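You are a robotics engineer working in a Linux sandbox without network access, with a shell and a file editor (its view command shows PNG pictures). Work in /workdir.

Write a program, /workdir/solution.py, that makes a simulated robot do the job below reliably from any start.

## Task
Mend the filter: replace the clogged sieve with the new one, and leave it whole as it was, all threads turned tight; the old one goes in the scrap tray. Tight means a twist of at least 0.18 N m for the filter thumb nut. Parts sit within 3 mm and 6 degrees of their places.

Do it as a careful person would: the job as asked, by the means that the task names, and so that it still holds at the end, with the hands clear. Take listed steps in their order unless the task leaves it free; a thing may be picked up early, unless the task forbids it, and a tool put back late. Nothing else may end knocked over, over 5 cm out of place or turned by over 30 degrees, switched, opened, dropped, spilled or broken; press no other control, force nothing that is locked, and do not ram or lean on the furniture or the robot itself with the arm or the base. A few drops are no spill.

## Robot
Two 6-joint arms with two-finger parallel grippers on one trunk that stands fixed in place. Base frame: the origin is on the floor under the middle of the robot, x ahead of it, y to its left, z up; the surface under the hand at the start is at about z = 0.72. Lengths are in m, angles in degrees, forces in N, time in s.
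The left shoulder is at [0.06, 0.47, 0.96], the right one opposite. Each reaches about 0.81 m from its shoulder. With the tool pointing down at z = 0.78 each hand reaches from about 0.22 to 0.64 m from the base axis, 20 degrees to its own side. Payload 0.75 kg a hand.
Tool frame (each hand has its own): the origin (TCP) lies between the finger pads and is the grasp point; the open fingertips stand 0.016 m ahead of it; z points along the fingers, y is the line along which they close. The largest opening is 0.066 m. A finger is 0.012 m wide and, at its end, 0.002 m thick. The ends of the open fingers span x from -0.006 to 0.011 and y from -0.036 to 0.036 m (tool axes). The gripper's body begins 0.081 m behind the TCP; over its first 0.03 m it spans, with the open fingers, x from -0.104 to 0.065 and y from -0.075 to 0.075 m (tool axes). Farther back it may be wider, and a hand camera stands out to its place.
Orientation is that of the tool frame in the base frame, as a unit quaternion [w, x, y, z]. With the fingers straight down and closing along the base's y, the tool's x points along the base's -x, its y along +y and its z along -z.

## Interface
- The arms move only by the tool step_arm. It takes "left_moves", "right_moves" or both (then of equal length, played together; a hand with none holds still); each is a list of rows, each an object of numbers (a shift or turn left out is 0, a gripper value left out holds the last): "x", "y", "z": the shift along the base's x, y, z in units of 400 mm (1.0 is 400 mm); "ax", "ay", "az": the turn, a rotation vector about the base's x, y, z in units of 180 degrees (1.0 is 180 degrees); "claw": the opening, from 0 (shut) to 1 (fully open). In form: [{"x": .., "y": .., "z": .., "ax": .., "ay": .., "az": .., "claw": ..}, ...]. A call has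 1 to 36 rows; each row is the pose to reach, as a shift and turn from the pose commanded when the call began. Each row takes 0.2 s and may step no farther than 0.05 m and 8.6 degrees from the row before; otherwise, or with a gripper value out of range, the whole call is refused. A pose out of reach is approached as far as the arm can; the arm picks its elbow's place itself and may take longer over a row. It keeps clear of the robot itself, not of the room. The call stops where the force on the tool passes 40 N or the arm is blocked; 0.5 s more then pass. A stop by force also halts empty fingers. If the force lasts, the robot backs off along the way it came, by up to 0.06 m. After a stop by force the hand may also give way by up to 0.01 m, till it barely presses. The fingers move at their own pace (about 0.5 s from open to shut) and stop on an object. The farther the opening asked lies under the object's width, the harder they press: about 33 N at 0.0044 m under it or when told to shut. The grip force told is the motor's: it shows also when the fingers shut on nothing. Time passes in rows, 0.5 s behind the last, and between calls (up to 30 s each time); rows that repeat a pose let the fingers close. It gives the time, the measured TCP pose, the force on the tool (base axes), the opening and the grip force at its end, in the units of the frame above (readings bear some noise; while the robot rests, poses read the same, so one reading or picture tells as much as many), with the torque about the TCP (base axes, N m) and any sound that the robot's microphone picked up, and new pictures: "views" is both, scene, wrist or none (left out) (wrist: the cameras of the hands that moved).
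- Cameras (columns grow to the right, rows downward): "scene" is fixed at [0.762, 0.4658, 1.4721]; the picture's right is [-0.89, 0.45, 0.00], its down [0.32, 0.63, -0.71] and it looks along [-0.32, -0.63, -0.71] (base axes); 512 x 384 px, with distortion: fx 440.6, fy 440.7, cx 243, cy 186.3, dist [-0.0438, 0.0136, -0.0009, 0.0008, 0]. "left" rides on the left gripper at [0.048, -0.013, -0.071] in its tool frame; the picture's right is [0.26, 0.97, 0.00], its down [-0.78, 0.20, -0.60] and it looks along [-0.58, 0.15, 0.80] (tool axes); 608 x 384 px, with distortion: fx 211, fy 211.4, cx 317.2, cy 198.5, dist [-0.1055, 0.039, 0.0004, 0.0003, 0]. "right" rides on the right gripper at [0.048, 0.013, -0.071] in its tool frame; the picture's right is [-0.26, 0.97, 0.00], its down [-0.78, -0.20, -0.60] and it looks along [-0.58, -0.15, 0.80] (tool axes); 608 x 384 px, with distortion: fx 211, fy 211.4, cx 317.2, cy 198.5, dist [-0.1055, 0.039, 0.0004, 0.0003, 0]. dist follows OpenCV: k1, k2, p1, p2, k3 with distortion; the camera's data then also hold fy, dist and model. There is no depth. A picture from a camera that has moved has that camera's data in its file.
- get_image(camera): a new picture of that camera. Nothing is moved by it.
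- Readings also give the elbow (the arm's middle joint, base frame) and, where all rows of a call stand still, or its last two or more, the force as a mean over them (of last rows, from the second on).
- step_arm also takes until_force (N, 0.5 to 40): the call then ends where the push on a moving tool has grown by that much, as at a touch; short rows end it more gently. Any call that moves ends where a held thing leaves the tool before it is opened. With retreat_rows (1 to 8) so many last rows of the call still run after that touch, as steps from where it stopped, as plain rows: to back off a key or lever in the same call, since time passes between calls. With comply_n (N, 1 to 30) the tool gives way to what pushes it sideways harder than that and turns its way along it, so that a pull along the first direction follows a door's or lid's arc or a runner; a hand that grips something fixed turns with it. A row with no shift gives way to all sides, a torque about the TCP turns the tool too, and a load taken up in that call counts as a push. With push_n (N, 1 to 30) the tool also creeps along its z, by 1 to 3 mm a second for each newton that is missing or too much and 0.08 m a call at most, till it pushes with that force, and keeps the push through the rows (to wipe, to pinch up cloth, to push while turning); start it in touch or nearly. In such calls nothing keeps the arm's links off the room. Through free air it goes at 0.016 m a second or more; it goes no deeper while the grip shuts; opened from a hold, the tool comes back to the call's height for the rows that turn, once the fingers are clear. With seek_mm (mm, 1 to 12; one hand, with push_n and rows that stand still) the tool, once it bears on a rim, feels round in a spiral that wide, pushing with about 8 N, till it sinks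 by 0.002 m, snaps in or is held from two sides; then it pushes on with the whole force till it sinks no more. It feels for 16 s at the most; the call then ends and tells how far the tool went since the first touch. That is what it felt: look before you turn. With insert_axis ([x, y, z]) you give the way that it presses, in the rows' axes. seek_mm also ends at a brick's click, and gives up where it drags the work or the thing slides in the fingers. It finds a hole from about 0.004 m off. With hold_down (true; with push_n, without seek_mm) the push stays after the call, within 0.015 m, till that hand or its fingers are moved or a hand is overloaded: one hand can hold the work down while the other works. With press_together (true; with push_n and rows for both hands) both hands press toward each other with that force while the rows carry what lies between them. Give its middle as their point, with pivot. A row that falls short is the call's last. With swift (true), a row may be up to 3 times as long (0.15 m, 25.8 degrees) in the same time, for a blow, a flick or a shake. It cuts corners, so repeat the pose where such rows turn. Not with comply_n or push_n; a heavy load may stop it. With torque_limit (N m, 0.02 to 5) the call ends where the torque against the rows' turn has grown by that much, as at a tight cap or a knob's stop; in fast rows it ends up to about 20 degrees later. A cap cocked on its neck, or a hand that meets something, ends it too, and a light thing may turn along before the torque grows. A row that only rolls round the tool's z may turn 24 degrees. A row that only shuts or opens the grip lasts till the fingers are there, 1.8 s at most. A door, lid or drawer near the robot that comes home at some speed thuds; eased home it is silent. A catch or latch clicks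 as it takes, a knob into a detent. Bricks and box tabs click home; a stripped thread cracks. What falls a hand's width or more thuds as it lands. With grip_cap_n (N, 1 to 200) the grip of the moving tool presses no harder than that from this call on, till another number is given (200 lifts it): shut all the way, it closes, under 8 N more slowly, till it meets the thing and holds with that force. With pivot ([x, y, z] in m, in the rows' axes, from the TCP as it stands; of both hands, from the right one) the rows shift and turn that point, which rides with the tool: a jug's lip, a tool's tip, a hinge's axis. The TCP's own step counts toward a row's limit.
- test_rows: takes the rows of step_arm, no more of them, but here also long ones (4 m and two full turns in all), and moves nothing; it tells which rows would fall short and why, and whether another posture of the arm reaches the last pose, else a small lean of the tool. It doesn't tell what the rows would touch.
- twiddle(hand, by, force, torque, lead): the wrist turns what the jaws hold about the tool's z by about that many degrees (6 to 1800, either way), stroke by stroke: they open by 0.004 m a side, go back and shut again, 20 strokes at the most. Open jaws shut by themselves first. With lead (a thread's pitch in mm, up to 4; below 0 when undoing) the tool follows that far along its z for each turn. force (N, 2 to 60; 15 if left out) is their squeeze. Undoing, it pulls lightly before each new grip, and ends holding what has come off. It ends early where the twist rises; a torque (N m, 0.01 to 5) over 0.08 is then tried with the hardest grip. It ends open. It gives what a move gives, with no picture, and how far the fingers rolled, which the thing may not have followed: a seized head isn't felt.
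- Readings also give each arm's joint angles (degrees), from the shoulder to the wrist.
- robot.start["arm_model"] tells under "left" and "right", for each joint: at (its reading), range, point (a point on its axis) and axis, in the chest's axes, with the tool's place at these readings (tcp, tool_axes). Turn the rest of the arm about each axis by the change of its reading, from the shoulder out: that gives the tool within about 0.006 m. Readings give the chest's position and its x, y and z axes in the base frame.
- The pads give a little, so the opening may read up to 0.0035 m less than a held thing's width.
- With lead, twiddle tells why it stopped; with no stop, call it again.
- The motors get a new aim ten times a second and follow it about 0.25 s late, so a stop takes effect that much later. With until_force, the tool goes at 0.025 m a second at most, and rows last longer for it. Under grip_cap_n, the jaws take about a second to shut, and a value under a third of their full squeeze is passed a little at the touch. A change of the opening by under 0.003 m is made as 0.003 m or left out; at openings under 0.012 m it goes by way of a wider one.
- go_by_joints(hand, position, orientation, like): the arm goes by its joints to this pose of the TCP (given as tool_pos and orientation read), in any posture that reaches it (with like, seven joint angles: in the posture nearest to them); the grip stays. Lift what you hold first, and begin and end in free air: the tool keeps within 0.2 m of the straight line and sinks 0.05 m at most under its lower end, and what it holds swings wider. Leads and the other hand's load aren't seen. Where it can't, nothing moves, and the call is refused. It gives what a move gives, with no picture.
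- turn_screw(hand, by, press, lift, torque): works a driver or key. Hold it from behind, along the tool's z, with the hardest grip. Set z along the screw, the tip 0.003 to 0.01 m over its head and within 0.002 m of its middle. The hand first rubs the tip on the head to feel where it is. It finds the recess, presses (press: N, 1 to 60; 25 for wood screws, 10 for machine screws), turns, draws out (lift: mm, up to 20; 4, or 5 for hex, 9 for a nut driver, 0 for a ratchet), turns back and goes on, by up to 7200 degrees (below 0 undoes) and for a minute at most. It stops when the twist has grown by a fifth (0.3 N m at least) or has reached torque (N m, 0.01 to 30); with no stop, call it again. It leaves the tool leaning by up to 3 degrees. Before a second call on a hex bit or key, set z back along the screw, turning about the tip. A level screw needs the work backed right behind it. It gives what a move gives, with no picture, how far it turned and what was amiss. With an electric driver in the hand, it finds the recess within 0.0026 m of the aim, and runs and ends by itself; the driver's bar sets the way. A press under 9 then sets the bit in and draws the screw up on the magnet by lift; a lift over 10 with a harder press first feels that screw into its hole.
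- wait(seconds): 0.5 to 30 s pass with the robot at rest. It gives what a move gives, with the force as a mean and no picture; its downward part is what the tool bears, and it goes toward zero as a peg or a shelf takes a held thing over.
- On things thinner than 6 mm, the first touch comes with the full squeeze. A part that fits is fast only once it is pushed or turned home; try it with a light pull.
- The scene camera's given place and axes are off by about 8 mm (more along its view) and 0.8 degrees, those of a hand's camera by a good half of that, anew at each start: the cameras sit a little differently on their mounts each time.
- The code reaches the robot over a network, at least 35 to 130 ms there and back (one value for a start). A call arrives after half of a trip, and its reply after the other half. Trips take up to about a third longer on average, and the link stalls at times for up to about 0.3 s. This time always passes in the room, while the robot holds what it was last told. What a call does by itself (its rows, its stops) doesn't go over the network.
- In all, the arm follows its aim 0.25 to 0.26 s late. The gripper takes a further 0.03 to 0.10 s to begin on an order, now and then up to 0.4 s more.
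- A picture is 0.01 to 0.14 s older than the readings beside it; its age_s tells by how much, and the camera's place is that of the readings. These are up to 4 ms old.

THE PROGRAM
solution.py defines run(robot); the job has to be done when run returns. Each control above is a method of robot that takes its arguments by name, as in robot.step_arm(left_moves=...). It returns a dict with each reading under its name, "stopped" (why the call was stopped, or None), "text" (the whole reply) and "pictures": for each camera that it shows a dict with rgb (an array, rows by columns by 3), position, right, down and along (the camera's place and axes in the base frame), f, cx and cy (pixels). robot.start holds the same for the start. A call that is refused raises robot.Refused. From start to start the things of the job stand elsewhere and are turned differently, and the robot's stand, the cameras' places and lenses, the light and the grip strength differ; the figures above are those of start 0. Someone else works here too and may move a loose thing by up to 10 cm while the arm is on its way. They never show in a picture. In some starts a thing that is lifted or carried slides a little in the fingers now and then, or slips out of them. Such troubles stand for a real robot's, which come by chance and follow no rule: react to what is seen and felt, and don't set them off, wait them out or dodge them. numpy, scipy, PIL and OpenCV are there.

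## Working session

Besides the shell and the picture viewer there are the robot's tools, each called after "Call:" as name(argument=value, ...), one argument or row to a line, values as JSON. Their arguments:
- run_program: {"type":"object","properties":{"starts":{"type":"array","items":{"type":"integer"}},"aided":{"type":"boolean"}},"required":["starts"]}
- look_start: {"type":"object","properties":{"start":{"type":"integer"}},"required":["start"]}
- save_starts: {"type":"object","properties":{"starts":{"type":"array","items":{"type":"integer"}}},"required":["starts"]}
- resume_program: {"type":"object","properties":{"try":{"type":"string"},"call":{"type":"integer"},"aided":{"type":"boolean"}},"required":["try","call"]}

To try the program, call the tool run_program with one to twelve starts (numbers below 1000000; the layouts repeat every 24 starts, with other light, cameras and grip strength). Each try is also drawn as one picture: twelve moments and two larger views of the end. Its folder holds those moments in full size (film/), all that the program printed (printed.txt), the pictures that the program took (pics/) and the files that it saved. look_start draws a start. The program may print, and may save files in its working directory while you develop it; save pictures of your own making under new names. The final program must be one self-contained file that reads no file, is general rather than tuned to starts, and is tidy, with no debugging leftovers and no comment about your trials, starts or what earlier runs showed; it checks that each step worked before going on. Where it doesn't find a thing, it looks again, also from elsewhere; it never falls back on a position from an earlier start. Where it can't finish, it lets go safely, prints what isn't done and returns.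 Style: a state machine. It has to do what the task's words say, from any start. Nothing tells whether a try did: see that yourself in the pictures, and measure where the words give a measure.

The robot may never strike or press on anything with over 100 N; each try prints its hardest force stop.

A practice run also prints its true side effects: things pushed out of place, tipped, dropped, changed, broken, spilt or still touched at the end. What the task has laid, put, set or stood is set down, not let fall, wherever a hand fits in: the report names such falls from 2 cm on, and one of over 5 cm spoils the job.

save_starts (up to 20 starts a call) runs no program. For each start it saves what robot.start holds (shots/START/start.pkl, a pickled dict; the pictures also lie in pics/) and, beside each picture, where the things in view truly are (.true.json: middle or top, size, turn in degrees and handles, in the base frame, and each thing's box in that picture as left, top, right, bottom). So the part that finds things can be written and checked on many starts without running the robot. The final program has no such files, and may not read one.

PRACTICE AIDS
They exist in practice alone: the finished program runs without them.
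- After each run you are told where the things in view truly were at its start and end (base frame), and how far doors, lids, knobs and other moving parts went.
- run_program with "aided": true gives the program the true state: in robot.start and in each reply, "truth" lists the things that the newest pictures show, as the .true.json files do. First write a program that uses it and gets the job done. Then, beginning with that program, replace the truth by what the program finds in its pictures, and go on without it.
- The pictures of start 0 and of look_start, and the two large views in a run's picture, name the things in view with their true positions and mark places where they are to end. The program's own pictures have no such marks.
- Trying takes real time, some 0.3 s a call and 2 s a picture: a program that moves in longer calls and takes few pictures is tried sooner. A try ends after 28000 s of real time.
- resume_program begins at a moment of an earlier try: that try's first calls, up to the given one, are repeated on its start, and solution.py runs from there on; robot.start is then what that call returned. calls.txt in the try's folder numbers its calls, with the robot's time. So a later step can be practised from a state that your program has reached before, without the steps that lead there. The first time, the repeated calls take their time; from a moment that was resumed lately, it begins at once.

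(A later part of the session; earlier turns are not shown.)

```bash
cd /workdir && ls -la . src dev tmp | head -120 && cat build.sh && cat src/10_geometry.py
```

```text
.:
total 48
drwxr-xr-x  9 agent agent 4096 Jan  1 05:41 .
drwxr-xr-x 22 root  root  4096 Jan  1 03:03 ..
-rwxr-xr-x  1 agent agent   52 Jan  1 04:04 build.sh
drwxr-xr-x  3 agent agent 4096 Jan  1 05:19 dev
-rw-r--r--  1 agent agent  836 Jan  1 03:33 mont.py
drwxr-xr-x  2 agent agent 4096 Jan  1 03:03 pics
drwxr-xr-x 21 agent agent 4096 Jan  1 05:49 runs
drwxr-xr-x 26 agent agent 4096 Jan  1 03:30 shots
-rw-r--r--  1 agent agent 2200 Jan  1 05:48 solution.py
drwxr-xr-x  2 agent agent 4096 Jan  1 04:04 src
drwxr-xr-x  3 agent agent 4096 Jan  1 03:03 start0
drwxr-xr-x  2 agent agent 4096 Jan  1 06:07 tmp

dev:
total 116
drwxr-xr-x 3 agent agent  4096 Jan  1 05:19 .
drwxr-xr-x 9 agent agent  4096 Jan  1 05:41 ..
drwxr-xr-x 2 agent agent  4096 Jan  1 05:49 __pycache__
-rw-r--r-- 1 agent agent   649 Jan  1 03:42 a1.py
-rw-r--r-- 1 agent agent  1386 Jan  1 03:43 a2.py
-rw-r--r-- 1 agent agent  2956 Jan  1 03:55 a3.py
-rw-r--r-- 1 agent agent  1636 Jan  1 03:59 a4.py
-rw-r--r-- 1 agent agent  2827 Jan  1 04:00 a5.py
-rw-r--r-- 1 agent agent  2577 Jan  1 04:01 a6.py
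-rw-r--r-- 1 agent agent  2074 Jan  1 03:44 arm0.py
-rw-r--r-- 1 agent agent 39786 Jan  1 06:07 core.py
-rw-r--r-- 1 agent agent  4892 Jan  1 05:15 exp.py
-rw-r--r-- 1 agent agent   738 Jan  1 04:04 harness.py
-rw-r--r-- 1 agent agent  2130 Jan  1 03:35 kin.py
-rw-r--r-- 1 agent agent  1856 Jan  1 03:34 kin0.py
-rw-r--r-- 1 agent agent  2783 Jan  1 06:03 lg.py
-rw-r--r-- 1 agent agent  8252 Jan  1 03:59 vis.py

src:
total 52
drwxr-xr-x 2 agent agent  4096 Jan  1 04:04 .
drwxr-xr-x 9 agent agent  4096 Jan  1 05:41 ..
-rw-r--r-- 1 agent agent  3934 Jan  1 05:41 10_geometry.py
-rw-r--r-- 1 agent agent 17361 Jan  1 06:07 20_vision.py
-rw-r--r-- 1 agent agent  7854 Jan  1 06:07 30_parts.py
-rw-r--r-- 1 agent agent 10637 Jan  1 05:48 40_arm.py

tmp:
total 17868
drwxr-xr-x 2 agent agent    4096 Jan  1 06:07 .
drwxr-xr-x 9 agent agent    4096 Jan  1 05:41 ..
-rw-r--r-- 1 agent agent 1867617 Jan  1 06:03 a.png
-rw-r--r-- 1 agent agent 4729492 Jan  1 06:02 b.png
-rw-r--r-- 1 agent agent 1573109 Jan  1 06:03 c.png
-rw-r--r-- 1 agent agent     809 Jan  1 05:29 c.py
-rw-r--r-- 1 agent agent     761 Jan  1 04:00 cal.pkl
-rw-r--r-- 1 agent agent     989 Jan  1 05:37 d.py
-rw-r--r-- 1 agent agent     727 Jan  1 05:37 e.py
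-rw-r--r-- 1 agent agent    2200 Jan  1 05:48 exp_disasm.py
-rw-r--r-- 1 agent agent    1195 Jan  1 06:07 f1.py
-rw-r--r-- 1 agent agent 2674828 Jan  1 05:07 m.png
-rw-r--r-- 1 agent agent    2378 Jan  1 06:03 m1.py
-rw-r--r-- 1 agent agent    7872 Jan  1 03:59 o.txt
-rw-r--r-- 1 agent agent     976 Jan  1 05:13 r.py
-rw-r--r-- 1 agent agent 3837238 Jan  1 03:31 scenes0.png
-rw-r--r-- 1 agent agent 3554968 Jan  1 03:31 scenes1.png
#!/bin/bash
cd /workdir; cat src/*.py > dev/core.py
import itertools
from dataclasses import dataclass

import cv2
import numpy as np
from scipy.optimize import least_squares
from scipy.spatial.transform import Rotation

# --------------------------------------------------------------------------------------
# Geometry. Poses are 4 x 4 matrices, lengths are metres, angles are degrees.
# --------------------------------------------------------------------------------------

UP = np.array([0.0, 0.0, 1.0])


def pose(rotation=np.eye(3), position=(0, 0, 0)):
    matrix = np.eye(4)
    matrix[:3, :3], matrix[:3, 3] = rotation, position
    return matrix


def shift(x=0.0, y=0.0, z=0.0):
    return pose(position=(x, y, z))


def rot_y(angle):
    c, s = np.cos(np.radians(angle)), np.sin(np.radians(angle))
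    return np.array([[c, 0, s], [0, 1, 0], [-s, 0, c]])


def rot_z(angle):
    c, s = np.cos(np.radians(angle)), np.sin(np.radians(angle))
    return np.array([[c, -s, 0], [s, c, 0], [0, 0, 1]])


def from_vector(turn):
    return Rotation.from_rotvec(turn, degrees=True).as_matrix()


def to_vector(rotation):
    return Rotation.from_matrix(rotation).as_rotvec(degrees=True)


def twist(values):
    """The pose for three shifts and a rotation vector."""
    return pose(from_vector(values[3:]), values[:3])


def untwist(matrix):
    return np.r_[matrix[:3, 3], to_vector(matrix[:3, :3])]


def inverse(matrix):
    return pose(matrix[:3, :3].T, -matrix[:3, :3].T @ matrix[:3, 3])


def apply(matrix, points):
    return np.asarray(points) @ matrix[:3, :3].T + matrix[:3, 3]


def unit(vectors):
    return vectors / np.maximum(np.linalg.norm(vectors, axis=-1, keepdims=True), 1e-12)


def heading(vector):
    return float(np.degrees(np.arctan2(vector[1], vector[0])))


def wrap(angle, period=360.0):
    return (angle + period / 2) % period - period / 2


def tilt(matrix):
    return float(np.degrees(np.arccos(np.clip(matrix[2, 2], -1, 1))))


def upright(matrix):
    return pose(rot_z(heading(matrix[:3, 0])), matrix[:3, 3])


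def apart(a, b):
    """The level distance between two poses."""
    return float(np.linalg.norm(a[:2, 3] - b[:2, 3]))


def hand_pose(position, yaw, lean=0.0):
    """Fingers down, the camera looking towards `yaw`, the tips swung that way by `lean`."""
    return pose(rot_z(yaw) @ rot_y(180 - lean), position)


# The arm: base turn, shoulder, elbow, forearm roll, wrist pitch, wrist roll.
UPPER_ARM = np.array([0.0595, 0.0, 0.3])
FOREARM = 0.3
WRIST_TO_TCP = 0.1998
REACH = 0.590


def forward(shoulder, q):
    upper = rot_z(q[0]) @ rot_y(q[1])
    fore = upper @ rot_y(q[2])
    hand = fore @ rot_z(q[3]) @ rot_y(q[4]) @ rot_z(q[5])
    return pose(hand, shoulder + upper @ UPPER_ARM + fore[:, 2] * FOREARM
                + hand[:, 2] * WRIST_TO_TCP)


def backward(shoulder, tool):
    wrist = tool[:3, 3] - tool[:3, 2] * WRIST_TO_TCP - shoulder
    upper, crook = np.linalg.norm(UPPER_ARM), np.arctan2(UPPER_ARM[0], UPPER_ARM[2])
    bend = np.arccos(np.clip((wrist @ wrist - upper ** 2 - FOREARM ** 2)
                             / (2 * upper * FOREARM), -1, 1))
    rise = (np.arctan2(np.hypot(*wrist[:2]), wrist[2])
            - np.arctan2(FOREARM * np.sin(bend), upper + FOREARM * np.cos(bend)))
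    base, pitch, elbow = heading(wrist), np.degrees(rise - crook), np.degrees(bend + crook)
    rest = (rot_z(base) @ rot_y(pitch + elbow)).T @ tool[:3, :3]
    return np.array([base, pitch, elbow, heading(rest[:2, 2]), tilt(rest),
                     heading((-rest[2, 0], rest[2, 1]))])


def jacobian(kinematics, q, point=np.zeros(3)):
    """Motion of a point of the tool, and the tool's turn, for one degree of each joint."""
    here = kinematics(q)
    columns = []
    for step in np.eye(6) * 0.01:
        there = kinematics(q + step)
        columns.append(np.r_[apply(there, point) - apply(here, point),
                             to_vector(there[:3, :3] @ here[:3, :3].T)] / 0.01)
    return np.array(columns).T
```

```bash
cd /workdir && cat src/20_vision.py
```

```text
# --------------------------------------------------------------------------------------
# Vision: edge models of the things are fitted to the pictures.
# --------------------------------------------------------------------------------------

RED, CYAN, BLUE, YELLOW, DARK, LIGHT, CREAM = range(7)
HUES = np.array([(1, -0.5, -0.5), (-1, 0.5, 0.5), (-0.5, -0.5, 1), (0.5, 0.5, -1),
                 (-0.33, -0.33, -0.33), (0.33, 0.33, 0.33), (1.5, 0, -0.6)], np.float32)


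class Shot:
    """A picture, balanced so that the board is white, and the pose of its camera."""

    def __init__(self, picture):
        self.focal = np.array([picture["f"], picture.get("fy", picture["f"])])
        self.centre = np.array([picture["cx"], picture["cy"]])
        self.dist = np.array(picture.get("dist", np.zeros(5)), float)
        left, _, right = np.linalg.svd(
            np.array([picture["right"], picture["down"], picture["along"]]).T)
        self.camera = pose(left @ right, picture["position"])
        rgb = np.asarray(picture["rgb"], np.float32)
        smooth = cv2.blur(rgb, (5, 5)).reshape(-1, 3)
        grey = smooth[smooth.min(1) >= 0.72 * smooth.max(1)]
        level = grey.sum(1)
        low, high = np.percentile(level, [75, 96])
        white = np.median(grey[(level >= low) & (level <= high)], axis=0)
        self.image = cv2.GaussianBlur(rgb / np.maximum(white, 40), (0, 0), 0.6)
        self.size = np.array(self.image.shape[1::-1])
        self.hidden = np.zeros(self.image.shape[:2], bool)
        self._slopes = {}

    def pixels(self, points):
        """Pixels of points given in the camera's frame."""
        x = points[..., :2] / np.maximum(points[..., 2:], 1e-3)
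        a, b = x[..., :1], x[..., 1:]
        r = a * a + b * b
        k1, k2, p1, p2, k3 = self.dist
        skew = np.concatenate([2 * p1 * a * b + p2 * (r + 2 * a * a),
                               p1 * (r + 2 * b * b) + 2 * p2 * a * b], -1)
        return (x * (1 + r * (k1 + r * (k2 + r * k3))) + skew) * self.focal + self.centre

    def project(self, points):
        return self.pixels(apply(inverse(self.camera), points))

    def on_plane(self, pixels, height):
        """Where the rays through the pixels meet a level plane."""
        pixels = np.asarray(pixels, float)
        ray = np.concatenate([(pixels - self.centre) / self.focal,
                              np.ones(pixels.shape[:-1] + (1,))], -1)
        for _ in range(15):
            ray[..., :2] += 0.8 * (pixels - self.pixels(ray)) / self.focal
        ray = ray @ self.camera[:3, :3].T
        eye = self.camera[:3, 3]
        return eye + ray * (height - eye[2]) / np.minimum(ray[..., 2:], -1e-3)

    def index(self, pixels):
        """Rows, columns and whether each pixel is in plain view."""
        inside = ((pixels > 3) & (pixels < self.size - 4)).all(-1)
        cell = np.clip(pixels + 0.5, 0, self.size - 1).astype(int)
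        return cell[..., 1], cell[..., 0], inside & ~self.hidden[cell[..., 1], cell[..., 0]]

    def colours(self, pixels):
        pixels = np.clip(pixels, -1e4, 1e4).astype(np.float32)
        return cv2.remap(self.image, pixels[..., 0], pixels[..., 1], cv2.INTER_CUBIC,
                         borderMode=cv2.BORDER_REPLICATE)

    def slopes(self, blur):
        """Slopes of each hue, scaled so that they equal the contrast of a step."""
        if blur not in self._slopes:
            hues = cv2.GaussianBlur(self.image, (0, 0), blur) @ HUES.T
            hues *= 2.5 * float(np.hypot(blur, 1.2))
            self._slopes[blur] = np.gradient(hues, axis=1), np.gradient(hues, axis=0)
        return self._slopes[blur]

    def hide(self, points, margin):
        """Leave out what lies behind the convex hull of these points."""
        hull = cv2.convexHull(self.project(points).clip(-3000, 3000).astype(np.int32))
        mask = cv2.fillConvexPoly(np.zeros(self.hidden.shape, np.uint8), hull, 1)
        self.hidden |= cv2.dilate(mask, np.ones((2 * margin + 1,) * 2, np.uint8)) > 0


def circle(radius, x=0.0, count=36):
    angles = (np.arange(count) + 0.5) * 2 * np.pi / count
    return np.c_[x + radius * np.cos(angles), radius * np.sin(angles)]


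def oblong(half_x, half_y, radius, count=4):
    corners = [(1, 1), (-1, 1), (-1, -1), (1, -1)]
    return np.array([(sx * (half_x - radius) + radius * np.cos(angle),
                      sy * (half_y - radius) + radius * np.sin(angle))
                     for k, (sx, sy) in enumerate(corners)
                     for angle in (np.linspace(0, 1, count) + k) * np.pi / 2])


class Prism:
    """An upright convex solid. `far`, `near`, `foot` and `side` give the hue that falls off
    outwards across the far and near top edge, the near bottom edge and the outline's sides."""

    def __init__(self, outline, bottom, top, far=None, near=None, foot=None, side=None,
                 opaque=True, step=0.003):
        self.outline, self.bottom, self.top, self.step = outline, bottom, top, step
        self.far, self.near, self.foot, self.side, self.opaque = far, near, foot, side, opaque
        sides = np.roll(outline, -1, 0) - outline
        self.along = np.c_[unit(sides), np.zeros(len(sides))]
        self.out = np.cross(self.along, UP)
        counts = np.maximum(1, np.round(np.linalg.norm(sides, axis=1) / step)).astype(int)
        self.face = np.repeat(np.arange(len(sides)), counts)
        parts = np.concatenate([(np.arange(n) + 0.5) / n for n in counts])
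        self.rim = outline[self.face] + sides[self.face] * parts[:, None]
        self.normals = np.r_[self.out, [UP, -UP]]
        self.offsets = np.r_[(self.out[:, :2] * outline).sum(1), top, -bottom]

    def edges(self, eye):
        """Points, tangents, outward directions and hue of each edge as seen from `eye`."""
        facing = self.out @ eye > self.offsets[:-2]
        front = facing[self.face]
        for chosen, height, hue in ((~front, self.top, self.far), (front, self.top, self.near),
                                    (front, self.bottom, self.foot)):
            if hue is not None and chosen.any():
                face = self.face[chosen]
                yield (np.c_[self.rim[chosen], np.full(len(face), height)],
                       self.along[face], self.out[face], hue)
        if self.side is not None:
            heights = np.arange(self.bottom + self.step / 2, self.top, self.step)
            ones = np.ones((len(heights), 1))
            for k in np.nonzero(facing != np.roll(facing, 1))[0]:
                yield (np.c_[ones * self.outline[k], heights], ones * UP,
                       ones * unit(self.out[k] + self.out[k - 1]), self.side)

    def covers(self, eye, points, grow=0.0):
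        """Whether the solid stands between the eye and each point."""
        rays = points - eye
        rates = rays @ self.normals.T
        times = (self.offsets + grow - self.normals @ eye) / np.where(rates == 0, 1e-12, rates)
        end = 1 - 0.0015 / np.linalg.norm(rays, axis=1)
        return (np.where(rates < 0, times, 0).max(1)
                < np.minimum(np.where(rates >= 0, times, 1).min(1), end))

    def distance(self, points):
        return (points @ self.normals.T - self.offsets).max(-1)


class Line:
    """A straight edge that is always in view."""
    opaque = False

    def __init__(self, start, end, outward, hue, count):
        ones = np.ones((count, 1))
        self.edge = (np.linspace(start, end, count), ones * unit(np.subtract(end, start)),
                     ones * outward, hue)

    def edges(self, eye):
        yield self.edge


@dataclass
class Fit:
    pose: np.ndarray
    quality: float          # the share of the model's edge that was found, 0 to 1
    count: int              # edge points in view
    information: np.ndarray  # inverse covariance of a twist in the model's frame


def spread(shifts, turns, frame=np.eye(4)):
    """Columns of twists that span how far a pose may be off along and about `frame`'s axes."""
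    columns = np.zeros((6, 6))
    columns[:3, :3] = frame[:3, :3] * shifts
    columns[3:, 3:] = frame[:3, :3] * turns
    columns[:3, 3:] = np.cross(frame[:3, 3], np.radians(columns[3:, 3:]).T).T
    return columns


def visible_edges(shot, model, place, others=(), masked=True):
    """The model's edge points in view, with their pixels, normals in the picture and hues."""
    seen = inverse(shot.camera) @ place
    eye = inverse(seen)[:3, 3]
    pieces = []
    for solid in model:
        for points, along, out, hue in solid.edges(eye):
            free = np.ones(len(points), bool)
            for other in model:
                if other is not solid and other.opaque:
                    free &= ~other.covers(eye, points + 0.0005 * out)
            pieces.append((points[free], along[free], out[free], np.full(free.sum(), hue)))
    if not pieces:
        return np.zeros((0, 3)), np.zeros((0, 2)), np.zeros((0, 2)), np.zeros(0, int)
    points, along, out, hues = (np.concatenate(piece) for piece in zip(*pieces))
    pixels = shot.pixels(apply(seen, points))
    normals = unit(shot.pixels(apply(seen, points + 1e-4 * along)) - pixels) @ [[0, -1], [1, 0]]
    outward = shot.pixels(apply(seen, points + 1e-4 * out)) - pixels
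    normals *= np.sign((outward * normals).sum(1))[:, None]
    free = apply(seen, points)[:, 2] > 0.02
    if masked:
        free &= shot.index(pixels)[2]
    for solids, where in others:
        into = inverse(where) @ place
        for solid in solids:
            if solid.opaque:
                free &= ~solid.covers(apply(into, eye), apply(into, points), 0.001)
    return points[free], pixels[free], normals[free], hues[free]


def nearest_edges(shot, pixels, normals, hues, reach):
    """Offset along each normal, and strength, of the best edge within `reach` pixels."""
    steps = np.arange(-reach - 1, reach + 1.01, 0.5)
    profile = (shot.colours(pixels[:, None] + normals[:, None] * steps[:, None])
               * HUES[hues][:, None]).sum(2)
    fall = profile[:, :-2] - profile[:, 2:]
    before, middle, after, steps = fall[:, :-2], fall[:, 1:-1], fall[:, 2:], steps[2:-2]
    peaks = np.where((middle >= before) & (middle >= after), np.maximum(middle, 0), 0)
    best = (np.sqrt(peaks) * np.exp(-0.5 * (steps / reach) ** 2)).argmax(1)
    at = np.arange(len(pixels)), best
    curve = np.minimum(before[at] - 2 * middle[at] + after[at], -1e-6)
    return steps[best] + 0.5 * np.clip(0.5 * (before[at] - after[at]) / curve, -1, 1), peaks[at]


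def hunt(shot, model, place, doubt, others=(), seed=0, size=500):
    """A coarse search over the poses that `doubt` allows; returns their coefficients."""
    random = np.random.default_rng(seed)
    points, _, normals, hues = visible_edges(shot, model, place, others, masked=False)
    if len(points) < 8:
        return np.zeros(6)
    some = random.permutation(len(points))[:160]
    points, normals, hues = points[some], normals[some], hues[some]
    seen = inverse(shot.camera) @ place
    trials = random.normal(size=(4 * size, 6))
    trials[0] = 0
    for blur, jitter in ((4, 0.15), (4, 0.1), (2.5, 0.08), (2.5, 0.05), (2.5, 0.04),
                         (1.2, 0.03), (1.2, 0.02), (1.2, 0.0)):
        twists = trials @ doubt.T
        moved = points @ from_vector(twists[:, 3:]).transpose(0, 2, 1) + twists[:, None, :3]
        rows, columns, free = shot.index(shot.pixels(apply(seen, moved)))
        right, down = shot.slopes(blur)
        fall = -(right[rows, columns, hues] * normals[:, 0]
                 + down[rows, columns, hues] * normals[:, 1])
        scores = np.where(free, np.tanh(fall / 0.15), 0.2).mean(1) - 0.004 * (trials ** 2).sum(1)
        elite = trials[np.argsort(-scores)[:size // 12]]
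        a, b, c = elite[random.integers(len(elite), size=(3, size))]
        trials = a + 0.5 * (b - c) + jitter * random.normal(size=(size, 6))
        trials[:len(elite)] = elite
    return trials[0]


def refine(shot, model, place, doubt, others=(), start=np.zeros(6), reaches=(6, 4, 3, 3, 3)):
    """Pull the model's edges onto the picture's, within what `doubt` allows."""
    state = np.array(start, float)
    for reach in reaches:
        current = place @ twist(doubt @ state)
        points, pixels, normals, hues = visible_edges(shot, model, current, others)
        if len(points) < 8:
            return Fit(current, 0.0, len(points), np.zeros((6, 6)))
        offsets, strength = nearest_edges(shot, pixels, normals, hues, reach)
        rates = np.stack([((shot.project(apply(current @ twist(step), points)) - pixels)
                           * normals).sum(1) / step.sum()
                          for step in np.diag([1e-5] * 3 + [1e-3] * 3)], 1)
        trust = np.clip(strength / 0.06, 0, 1) * (strength > 0.012)
        scaled, change = rates @ doubt, np.zeros(6)
        for _ in range(6):
            weights = trust / (1 + ((offsets - scaled @ change) / (0.25 * reach)) ** 2) ** 2
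            change = np.linalg.solve(scaled.T @ (scaled * weights[:, None]) + np.eye(6),
                                     scaled.T @ (weights * offsets) - state)
        state += change
    misses = offsets - scaled @ change
    quality = (np.clip(strength / 0.04, 0, 1) * np.exp(-0.5 * (misses / 0.8) ** 2)).mean()
    return Fit(place @ twist(doubt @ state), float(quality), len(points),
               rates.T @ (rates * weights[:, None]))


def locate(shot, model, place, doubt, others=(), hunts=1, enough=0.75):
    """The best fit near `place`: by refining first, then after coarse searches."""
    best = refine(shot, model, place, doubt, others)
    for seed in range(hunts):
        if best.quality >= enough and best.count >= 30:
            break
        fit = refine(shot, model, place, doubt, others,
                     hunt(shot, model, place, doubt, others, seed))
        best = max(best, fit, key=lambda f: f.quality * min(f.count, 30))
    return best


# --------------------------------------------------------------------------------------
# Search: the pictures' colours are laid out on a level plane and matched with outlines.
# --------------------------------------------------------------------------------------

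def ramp(values, low, high):
    return np.clip((values - low) / (high - low), 0, 1)


def likeness(colours, name):
    """How much each colour is like the named one, from 0 to 1."""
    level = colours.mean(-1)
    r, g, b = np.moveaxis(colours, -1, 0) / (3 * level + 0.15)
    if name == "red":
        return ramp(r - np.maximum(g, b), 0.1, 0.2) * ramp(g - b, 0.14, 0.08)
    if name == "yellow":
        return ramp(np.minimum(r, g) - b, 0.1, 0.18) * ramp(r - g, 0.16, 0.1)
    if name == "brown":
        return ramp(g - b, 0.03, 0.07) * ramp(r - g, 0.03, 0.07) * ramp(level, 0.7, 0.55)
    if name == "blue":
        return ramp(b - g, 0.12, 0.2)
    if name == "table":
        return ramp(b - r, 0.07, 0.14)
    if name == "glass":
        return ramp(g - r, 0.012, 0.035) * ramp(b - r, 0.15, 0.11) * ramp(level, 0.45, 0.6)
    neutral = ramp(np.ptp([r, g, b], axis=0), 0.1, 0.05)
    if name == "black":
        return ramp(level, 0.5, 0.35) * neutral
    return ramp(level, 0.5, 0.7) * neutral


class Plan:
    """A square grid of cells round a point, seen from above."""

    def __init__(self, middle, half, cell):
        self.cell = cell
        steps = np.arange(-half, half + cell / 2, cell)
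        self.xy = np.asarray(middle)[:2] + np.stack(np.meshgrid(steps, steps), -1)

    def paint(self, shots, height, name):
        """Likeness to a colour of what the pictures show at each cell, and where they show it."""
        total, count = np.zeros((2,) + self.xy.shape[:2], np.float32)
        points = np.concatenate([self.xy, np.full(total.shape + (1,), height)], -1)
        for shot in shots:
            seen = apply(inverse(shot.camera), points)
            pixels = shot.pixels(seen).clip(-1e4, 1e4)
            shown = shot.index(pixels)[2] & (seen[..., 2] > 0.02)
            total += shown * likeness(shot.colours(pixels).clip(0), name)
            count += shown
        return total / np.maximum(count, 1), count > 0

    def peaks(self, scores, yaws, height, count, apart=0.02):
        """The best poses, with their scores, in a stack of one score map for each yaw."""
        best, which, found = np.max(scores, 0), np.argmax(scores, 0), []
        for _ in range(count):
            at = np.unravel_index(best.argmax(), best.shape)
            found.append((float(best[at]), pose(rot_z(yaws[which[at]]), (*self.xy[at], height))))
            best[np.linalg.norm(self.xy - self.xy[at], axis=-1) < apart] = -9
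        return found

    def match(self, inside, outside, block, band, yaws):
        """Score maps for a block's outline, with `inside` in it and `outside` in a band round it."""
        half = self.cell * np.ceil((np.hypot(block.half_x, block.half_y) + band) / self.cell)
        xy = Plan((0, 0), half, self.cell).xy
        scores = []
        for yaw in yaws:
            gap = block.level_gap(xy @ rot_z(yaw)[:2, :2])
            masks = (gap < 0) & (gap > -3 * band), (gap > 0) & (gap < band)
            scores.append(sum(cv2.filter2D(evidence.astype(np.float32), -1, mask / mask.sum(),
                                           borderType=cv2.BORDER_CONSTANT)
                              for evidence, mask in zip((inside, outside), masks)) / 2)
        return np.array(scores)
```

```bash
cd /workdir && cat src/30_parts.py
```

```text
# --------------------------------------------------------------------------------------
# The things. Each has its origin in the middle of its foot.
# --------------------------------------------------------------------------------------

BOARD_TOP, TABLE_TOP = 0.728, 0.72
STUD_X, STUD_TOP = 0.06, 0.105
TIP = 0.016                                 # the fingertips stand this far ahead of the TCP


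@dataclass
class Block:
    """An upright box with round corners: the room that a thing takes."""
    half_x: float
    half_y: float
    radius: float
    bottom: float
    top: float
    x: float = 0.0

    def level_gap(self, xy):
        over = np.abs(xy - (self.x, 0)) - (self.half_x - self.radius, self.half_y - self.radius)
        return (np.linalg.norm(np.maximum(over, 0), axis=-1)
                + np.minimum(over.max(-1), 0) - self.radius)

    def gap(self, points):
        level = self.level_gap(points[..., :2])
        height = np.maximum(points[..., 2] - self.top, self.bottom - points[..., 2])
        return np.where((level > 0) & (height > 0), np.hypot(level, height),
                        np.maximum(level, height))

    def points(self):
        xy = np.stack(np.meshgrid(*(np.linspace(-half, half, int(half / 0.004) + 2)
                                    for half in (self.half_x, self.half_y))), -1).reshape(-1, 2)
        xy = np.r_[xy[self.level_gap(xy + (self.x, 0)) < 1e-6],
                   oblong(self.half_x, self.half_y, self.radius)] + (self.x, 0)
        return np.concatenate([np.c_[xy, np.full(len(xy), z)] for z in (self.bottom, self.top)])


def drum(radius, bottom, top, x=0.0):
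    return Block(radius, radius, radius, bottom, top, x)


def hole(radius, height, hue):
    return Prism(circle(radius, count=24), height - 1e-4, height, far=hue, near=hue, opaque=False)


def moved(model, x=0.0, z=0.0):
    return [Prism(s.outline + (x, 0), s.bottom + z, s.top + z, s.far, s.near, s.foot, s.side,
                  s.opaque, s.step) for s in model]


@dataclass
class Kind:
    model: list             # its edges
    bulk: list              # the room that it takes
    colour: str
    patch: float            # the height at which its colour fills its outline
    width: float = 0.0      # between the fingers
    tips: float = 0.0       # the height of the fingertips when it is held
    gates: tuple = ()       # heights over the board at which its foot enters something
    seat: float = 0.0       # the height of its foot over the board when it is fitted

    @property
    def round(self):
        return self.bulk[0].half_x == self.bulk[0].half_y

    @property
    def top(self):
        return max(block.top for block in self.bulk)


def sieve(colour):
    return Kind([Prism(circle(0.0193), 0, 0.022, far=YELLOW, foot=YELLOW, side=YELLOW),
                 Prism(circle(0.0058, count=16), 0.022, 0.0525, far=YELLOW, side=YELLOW)],
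                [drum(0.02, 0, 0.023), drum(0.006, 0, 0.054)], colour, 0.018,
                width=0.012, tips=0.031, gates=(0.0415,), seat=0.016)


OLD_SIEVE, NEW_SIEVE = sieve("brown"), sieve("yellow")
RING = Kind([Prism(circle(0.0232), 0.006, 0.016, far=BLUE, foot=BLUE, side=BLUE),
             hole(0.0074, 0.016, YELLOW)],
            [drum(0.0235, 0, 0.016)], "blue", 0.014,
            width=0.047, tips=0.0045, gates=(0.070, 0.0415), seat=0.039)
DOME = Kind([Prism(circle(0.0283, count=24), 0, 0.056, foot=LIGHT, opaque=False, step=0.01),
             Prism(circle(0.0108), 0.06, 0.0745, far=CREAM, foot=CREAM, side=CREAM)],
            [drum(0.0285, 0, 0.06), drum(0.011, 0, 0.076)], "glass", 0.04,
            width=0.022, tips=0.063, gates=(0.070, 0.055, 0.0415), seat=0.016)
BAR = Kind([Prism(oblong(0.0748, 0.0158, 0.010), 0.0016, 0.0112, far=DARK, foot=DARK)],
           [Block(0.075, 0.016, 0.01, 0, 0.012)], "black", 0.01,
           width=0.032, tips=0.003, gates=(STUD_TOP, 0.092), seat=0.076)
NUT = Kind([Prism(circle(0.0135), 0.0045, 0.0138, far=RED, foot=RED, side=RED),
            hole(0.0047, 0.015, CYAN)],
           [drum(0.014, 0, 0.015)], "red", 0.012,
           width=0.028, tips=0.004, gates=(STUD_TOP,), seat=0.088)
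TRAY = Kind([Prism(oblong(0.0645, 0.0545, 0.012), 0.02, 0.025, far=RED, near=RED, opaque=False)],
            [Block(0.065, 0.055, 0.012, 0, 0.025)], "red", 0.022)
TRAY_FLOOR = 0.004
BOARD = Block(0.29, 0.16, 0.001, -0.008, 0)

PLATE = [Prism(oblong(0.0849, 0.0449, 0.002, 2), 0, 0.014, far=DARK)]
STUDS = [Prism(circle(0.004, x, 12), 0.014, STUD_TOP) for x in (-STUD_X, STUD_X)]
CUP = [Prism(circle(0.030), 0.014, 0.0146, far=DARK, near=DARK),
       Prism(circle(0.0252), 0.0146, 0.0415, far=LIGHT, foot=LIGHT), hole(0.0212, 0.0415, DARK)]
HOUSING_BULK = [Block(0.085, 0.045, 0.002, 0, 0.014), Block(0.036, 0.068, 0.002, 0, 0.014),
                drum(0.0255, 0, 0.0415), drum(0.004, 0, STUD_TOP, -STUD_X),
                drum(0.004, 0, STUD_TOP, STUD_X)]
WHOLE = (PLATE + STUDS + [Prism(circle(0.0285), 0.016, 0.070),
                          Prism(circle(0.0109), 0.076, 0.090, far=LIGHT)]
         + moved(BAR.model, z=BAR.seat) + moved(NUT.model, -STUD_X, NUT.seat)
         + moved(NUT.model, STUD_X, NUT.seat))


def spot_filter(shot, middle, half):
    """Likely poses of the whole filter: two red nuts on a black bar with a white knob."""
    plan, yaws, scores = Plan(middle, half, 0.003), np.arange(0, 180, 5), []
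    maps = {name: cv2.GaussianBlur(plan.paint([shot], BOARD_TOP + 0.093, name)[0], (0, 0), 1.3)
            for name in ("red", "black", "white")}
    marks = [("red", -0.06), ("black", -0.03), ("white", 0.0), ("black", 0.03), ("red", 0.06)]
    for yaw in yaws:
        along = rot_z(yaw)[:2, :1] / plan.cell
        scores.append(np.prod([0.1 + cv2.warpAffine(maps[name], np.c_[np.eye(2), -x * along],
                                                    maps[name].shape) for name, x in marks], 0))
    return plan.peaks(scores, yaws, BOARD_TOP, 3, 0.04)


def spot_board(shots, housing):
    """The white board under the housing; its y points away from the robot."""
    plan, yaws = Plan(housing[:3, 3], 0.48, 0.005), np.arange(-180, 0, 1.5)
    white = plan.paint(shots, BOARD_TOP - 0.002, "white")[0]
    table = plan.paint(shots, BOARD_TOP - 0.002, "table")[0]
    scores = plan.match(white - table, table - 0.5 * white, BOARD, 0.014, yaws)
    for yaw, score in zip(yaws, scores):
        score[BOARD.level_gap((housing[:2, 3] - plan.xy) @ rot_z(yaw)[:2, :2]) > -0.03] = -9
    return plan.peaks(scores, yaws, BOARD_TOP, 1)[0]


def spot(shots, kind, middle, half, allowed):
    """Likely poses of a thing that stands on the board, where `allowed` admits them."""
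    plan = Plan(middle, half, min(kind.bulk[0].half_y / 8, 0.004))
    colour, shown = plan.paint(shots, BOARD_TOP + kind.patch, kind.colour)
    yaws = [0] if kind.round else np.arange(0, 180, 5)
    scores = plan.match(np.where(shown, 1.6 * colour, 0.4), shown * -0.8 * colour + 0.4,
                        kind.bulk[0], 0.6 * kind.bulk[0].half_y, yaws)
    return plan.peaks(np.where(allowed(plan.xy), scores, -9), yaws, BOARD_TOP, 3)


def finger_corners(side, opening, back):
    """The four corners of a finger's cross-section at a distance `back` from its tip."""
    inner = opening / 2
    return np.array([(x, side * y, TIP - back)
                     for x in (-0.0014 - 0.365 * back, 0.0081 + 0.213 * back)
                     for y in (inner, inner + 0.0028 + 0.413 * back)])


def finger_edges(opening):
    lines = []
    for side in (-1, 1):
        tip, low, high = (finger_corners(side, opening, back) for back in (0, 0.002, 0.03))
        lines += [Line(tip[0] + (0.0015, 0, 0), tip[2] - (0.0025, 0, 0), UP, DARK, 6),
                  Line(low[0], high[0] + (0, side * 0.0031, 0), (-1, 0, 0), DARK, 12),
                  Line(low[3], high[3], (1, side, 0), DARK, 12)]
    return lines
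```

```bash
cd /workdir && cat src/40_arm.py
```

```text
# --------------------------------------------------------------------------------------
# The arms: calibration against the pictures, and moves that allow for the joints' friction.
# --------------------------------------------------------------------------------------

FULL_OPENING = 0.066
STIFFNESS = np.radians([80.0, 80.0, 80.0, 25.0, 25.0, 12.0])    # N m for each degree
SCATTER = np.array([0.1, 0.15, 0.2, 0.12, 0.12, 0.15])          # of each joint's move


class Interrupted(Exception):
    """The robot ended a move early."""


class Arm:
    def __init__(self, robot, side):
        self.robot, self.side, self.reply = robot, side, robot.start
        self.shoulder = np.array([0.06, 0.47 if side == "left" else -0.47, 0.96])
        self.command, self.anchored = self.q, False
        self.droop = np.array([0.0, -1.2, -0.5, 0.0, 0.05, 0.0])
        self.friction = np.array([0.28, 0.77, 0.38, 0.17, 0.16, 0.33])
        self.claw = FULL_OPENING
        self.mount = inverse(self.read) @ Shot(robot.start["pictures"][side]).camera
        self.errors = np.zeros(15)      # joint zeros, shift of the base, twist of the camera

    # ---- readings

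    @property
    def read(self):
        w, x, y, z = self.reply[self.side + "_orientation"]
        return pose(Rotation.from_quat([x, y, z, w]).as_matrix(),
                    self.reply[self.side + "_tool_pos"])

    @property
    def q(self):
        return backward(self.shoulder, self.read)

    @property
    def opening(self):
        return self.reply[self.side + "_opening"]

    @property
    def tool(self):
        return self.tool_at(self.q)

    def tool_at(self, q, errors=None):
        errors = self.errors if errors is None else errors
        return forward(self.shoulder + errors[6:9], q + errors[:6])

    def camera_at(self, q, errors=None):
        errors = self.errors if errors is None else errors
        return self.tool_at(q, errors) @ self.mount @ twist(errors[9:])

    def joints(self, tool):
        q = backward(self.shoulder + self.errors[6:9], tool) - self.errors[:6]
        q[5] = wrap(q[5])
        return q

    def reaches(self, tool, margin=0.0):
        q = self.joints(tool)
        wrist = forward(np.zeros(3), q) @ shift(z=-WRIST_TO_TCP)
        return (np.linalg.norm(wrist[:3, 3]) < REACH - margin and q[1] < 67 and q[2] < 150
                and abs(q[3]) < 80 and 12 < q[4] < 120 and abs(q[5]) < 171)

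    def look(self):
        picture = self.robot.get_image(camera=self.side)["pictures"][self.side]
        shot = Shot(picture)
        shot.camera = self.camera_at(self.q)
        return shot

    def hide_fingers(self, shot):
        for side in (-1, 1):
            corners = [finger_corners(side, self.opening, back) for back in (0, 0.03, 0.06)]
            shot.hide(apply(self.tool, np.concatenate(corners)), 4)
        return shot

    # ---- moves

    def send(self, commands, **options):
        """One call of step_arm for each 36 joint commands."""
        for first in range(0, len(commands), 36):
            origin, rows = forward(self.shoulder, self.command), []
            for command in commands[first:first + 36]:
                goal = forward(self.shoulder, command)
                values = np.r_[(goal[:3, 3] - origin[:3, 3]) / 0.4,
                               to_vector(goal[:3, :3] @ origin[:3, :3].T) / 180,
                               np.clip(self.claw / FULL_OPENING, 0, 1)]
                rows.append(dict(zip(("x", "y", "z", "ax", "ay", "az", "claw"), values.tolist())))
            self.reply = self.robot.step_arm(**{self.side + "_moves": rows}, **options)
            self.command = np.array(command)
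            if self.reply["stopped"] or "out of reach" in self.reply["text"]:
                self.command, self.anchored = self.q, False
                raise Interrupted(self.reply["stopped"] or "out of reach")

    def anchor(self):
        """Command the present pose outright, so that later rows start from a known one."""
        command = self.lead(self.q)
        goal = forward(self.shoulder, command)
        x, y, z, w = Rotation.from_matrix(goal[:3, :3]).as_quat().tolist()
        try:
            self.reply = self.robot.go_by_joints(
                hand=self.side, position=goal[:3, 3].tolist(), orientation=[w, x, y, z],
                like=self.reply[self.side + "_joint angles"])
        except self.robot.Refused:
            return
        self.command, self.anchored = command, not self.reply["stopped"]

    def lead(self, q, way=0.0):
        """The command that holds the joints at `q`, or brings them there going that way."""
        wrist = forward(np.zeros(3), q) @ shift(z=-WRIST_TO_TCP)
        load = np.eye(6)[1] * (np.hypot(*wrist[:2, 3]) - 0.5)
        return q + self.droop - 2.4 * load + way * (self.friction + 1.1 * load)

    def drive(self, path, free=True, extra=0.0, rests=0):
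        """Follow joint positions, each joint led by its friction. `extra` loads the last one."""
        if not self.anchored:
            self.anchor()
        position, way, commands = self.q, np.zeros(6), []
        for goal in path:
            moves = np.abs(goal - position) > 0.04
            way = np.where(moves, np.sign(goal - position), way)
            position = np.where(moves, goal, position)
            commands.append(self.lead(position, way))
        commands[-1] = commands[-1] + extra
        self.send(self.smooth(commands) + commands[-1:] * rests)
        if free:
            surprise = np.clip(np.where(way != 0, position - self.q, 0), -0.6, 0.6)
            self.droop += 0.12 * surprise
            self.friction = np.clip(self.friction + 0.12 * way * surprise, 0.08, 1.4)

    def smooth(self, commands):
        """Split steps that would be too long for a row."""
        result, last = [], self.command
        for command in commands:
            step = untwist(inverse(forward(self.shoulder, last)) @ forward(self.shoulder, command))
            only_rolls = np.abs(command - last)[:5].max() < 1e-9
            turn = max(np.linalg.norm(step[3:]), abs(command[5] - last[5]))
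            count = int(np.ceil(max(np.linalg.norm(step[:3]) / 0.04,
                                    turn / (22 if only_rolls else 7.5), 1)))
            result += [last + (command - last) * (k + 1) / count for k in range(count)]
            last = command
        return result

    def line(self, start, end, pace):
        """Joint positions that take the TCP along a straight line."""
        a, b = self.tool_at(start), self.tool_at(end)
        count = int(np.ceil(max(np.linalg.norm(a[:3, 3] - b[:3, 3]) / pace,
                                np.abs(end - start).max() / 7, 1)))
        path = []
        for share in np.arange(1, count + 1) / count:
            q = start + share * (end - start)
            tool = pose(self.tool_at(q)[:3, :3], a[:3, 3] + share * (b[:3, 3] - a[:3, 3]))
            path.append(self.joints(tool))
            path[-1][5] = q[5] + wrap(path[-1][5] - q[5])
        return path

    def move(self, *goals, pace=0.025, **options):
        path, last = [], self.q
        for goal in goals:
            path += self.line(last, self.joints(goal), pace)
            last = path[-1]
        self.drive(path, **options)

    def settle(self, goal, level=0.0006, height=0.001, turn=1.0, point=np.zeros(3), tries=10):
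        """Creep up on a pose, each time with the joints that promise the least error."""
        scale = 1 / np.array([level, level, height, turn, turn, turn])
        subsets = np.array(list(itertools.product((False, True), repeat=6))[1:])
        for attempt in range(tries + 1):
            tool = self.tool
            error = scale * np.r_[apply(goal, point) - apply(tool, point),
                                  to_vector(goal[:3, :3] @ tool[:3, :3].T)]
            worst = max(np.hypot(*error[:2]), abs(error[2]), np.hypot(*error[3:5]), abs(error[5]))
            if worst < 1 or attempt == tries:
                return worst
            rates = scale[:, None] * jacobian(self.tool_at, self.q, point)
            choices = []
            for subset in subsets:
                step = np.zeros(6)
                step[subset] = np.linalg.lstsq(rates[:, subset], error, rcond=None)[0]
                scatter = ((rates * SCATTER)[:, subset] ** 2).sum()
                cost = ((error - rates @ step) ** 2).sum() + 0.15 * scatter
                choices.append((cost + 0.05 * (step ** 2).sum(), step))
            self.drive([self.q + min(choices, key=lambda choice: choice[0])[1]])

    def roll(self, angle, **options):
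        """Turn the wrist alone to this reading."""
        command = self.command.copy()
        command[5] = angle
        self.send(self.smooth([command]), **options)

    def grip(self, opening, **options):
        """Open or shut the fingers while the arm pushes on nothing."""
        self.claw = opening
        self.send(self.smooth([self.lead(self.q)] * 3), **options)


def calibrate(arms, sightings, mounts, housing):
    """Find the arms' errors and the housing's pose that explain the pictures best.

    sightings: (arm, joints, housing in the camera's frame, information)
    mounts: (arm, tool in the camera's frame, information)
    """
    likely = np.r_[3, 1.0, 1.0, 4, 4, 4, 0.006, 0.006, 0.004, [0.006] * 3, [0.6] * 3]
    floor = np.diag([0.0003] * 3 + [0.1] * 3) ** 2

    def whiten(information):
        covariance = 4 * np.linalg.inv(information + np.diag([1e3] * 3 + [1e-3] * 3)) + floor
        return np.linalg.cholesky(np.linalg.inv(covariance)).T

    sighting_weights = [whiten(entry[-1]) for entry in sightings]
    mount_weights = [whiten(entry[-1]) for entry in mounts]

    def unpack(x):
        errors = {arm: x[15 * k:15 * k + 15] * likely for k, arm in enumerate(arms)}
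        return errors, housing @ pose(rot_z(x[-1] * 5), (x[-3] * 0.01, x[-2] * 0.01, 0))

    def residuals(x):
        errors, place = unpack(x)
        result = [x[:-3], 0.1 * x[-3:]]
        for (arm, q, seen, _), weight in zip(sightings, sighting_weights):
            result.append(weight @ untwist(inverse(arm.camera_at(q, errors[arm]) @ seen) @ place))
        for (arm, seen, _), weight in zip(mounts, mount_weights):
            result.append(weight @ untwist(inverse(arm.mount @ twist(errors[arm][9:]) @ seen)))
        return np.concatenate(result)

    start = np.concatenate([arm.errors / likely for arm in arms] + [np.zeros(3)])
    errors, place = unpack(least_squares(residuals, start, loss="soft_l1", f_scale=2,
                                         max_nfev=25).x)
    for arm in arms:
        arm.errors = errors[arm]
    return place
```

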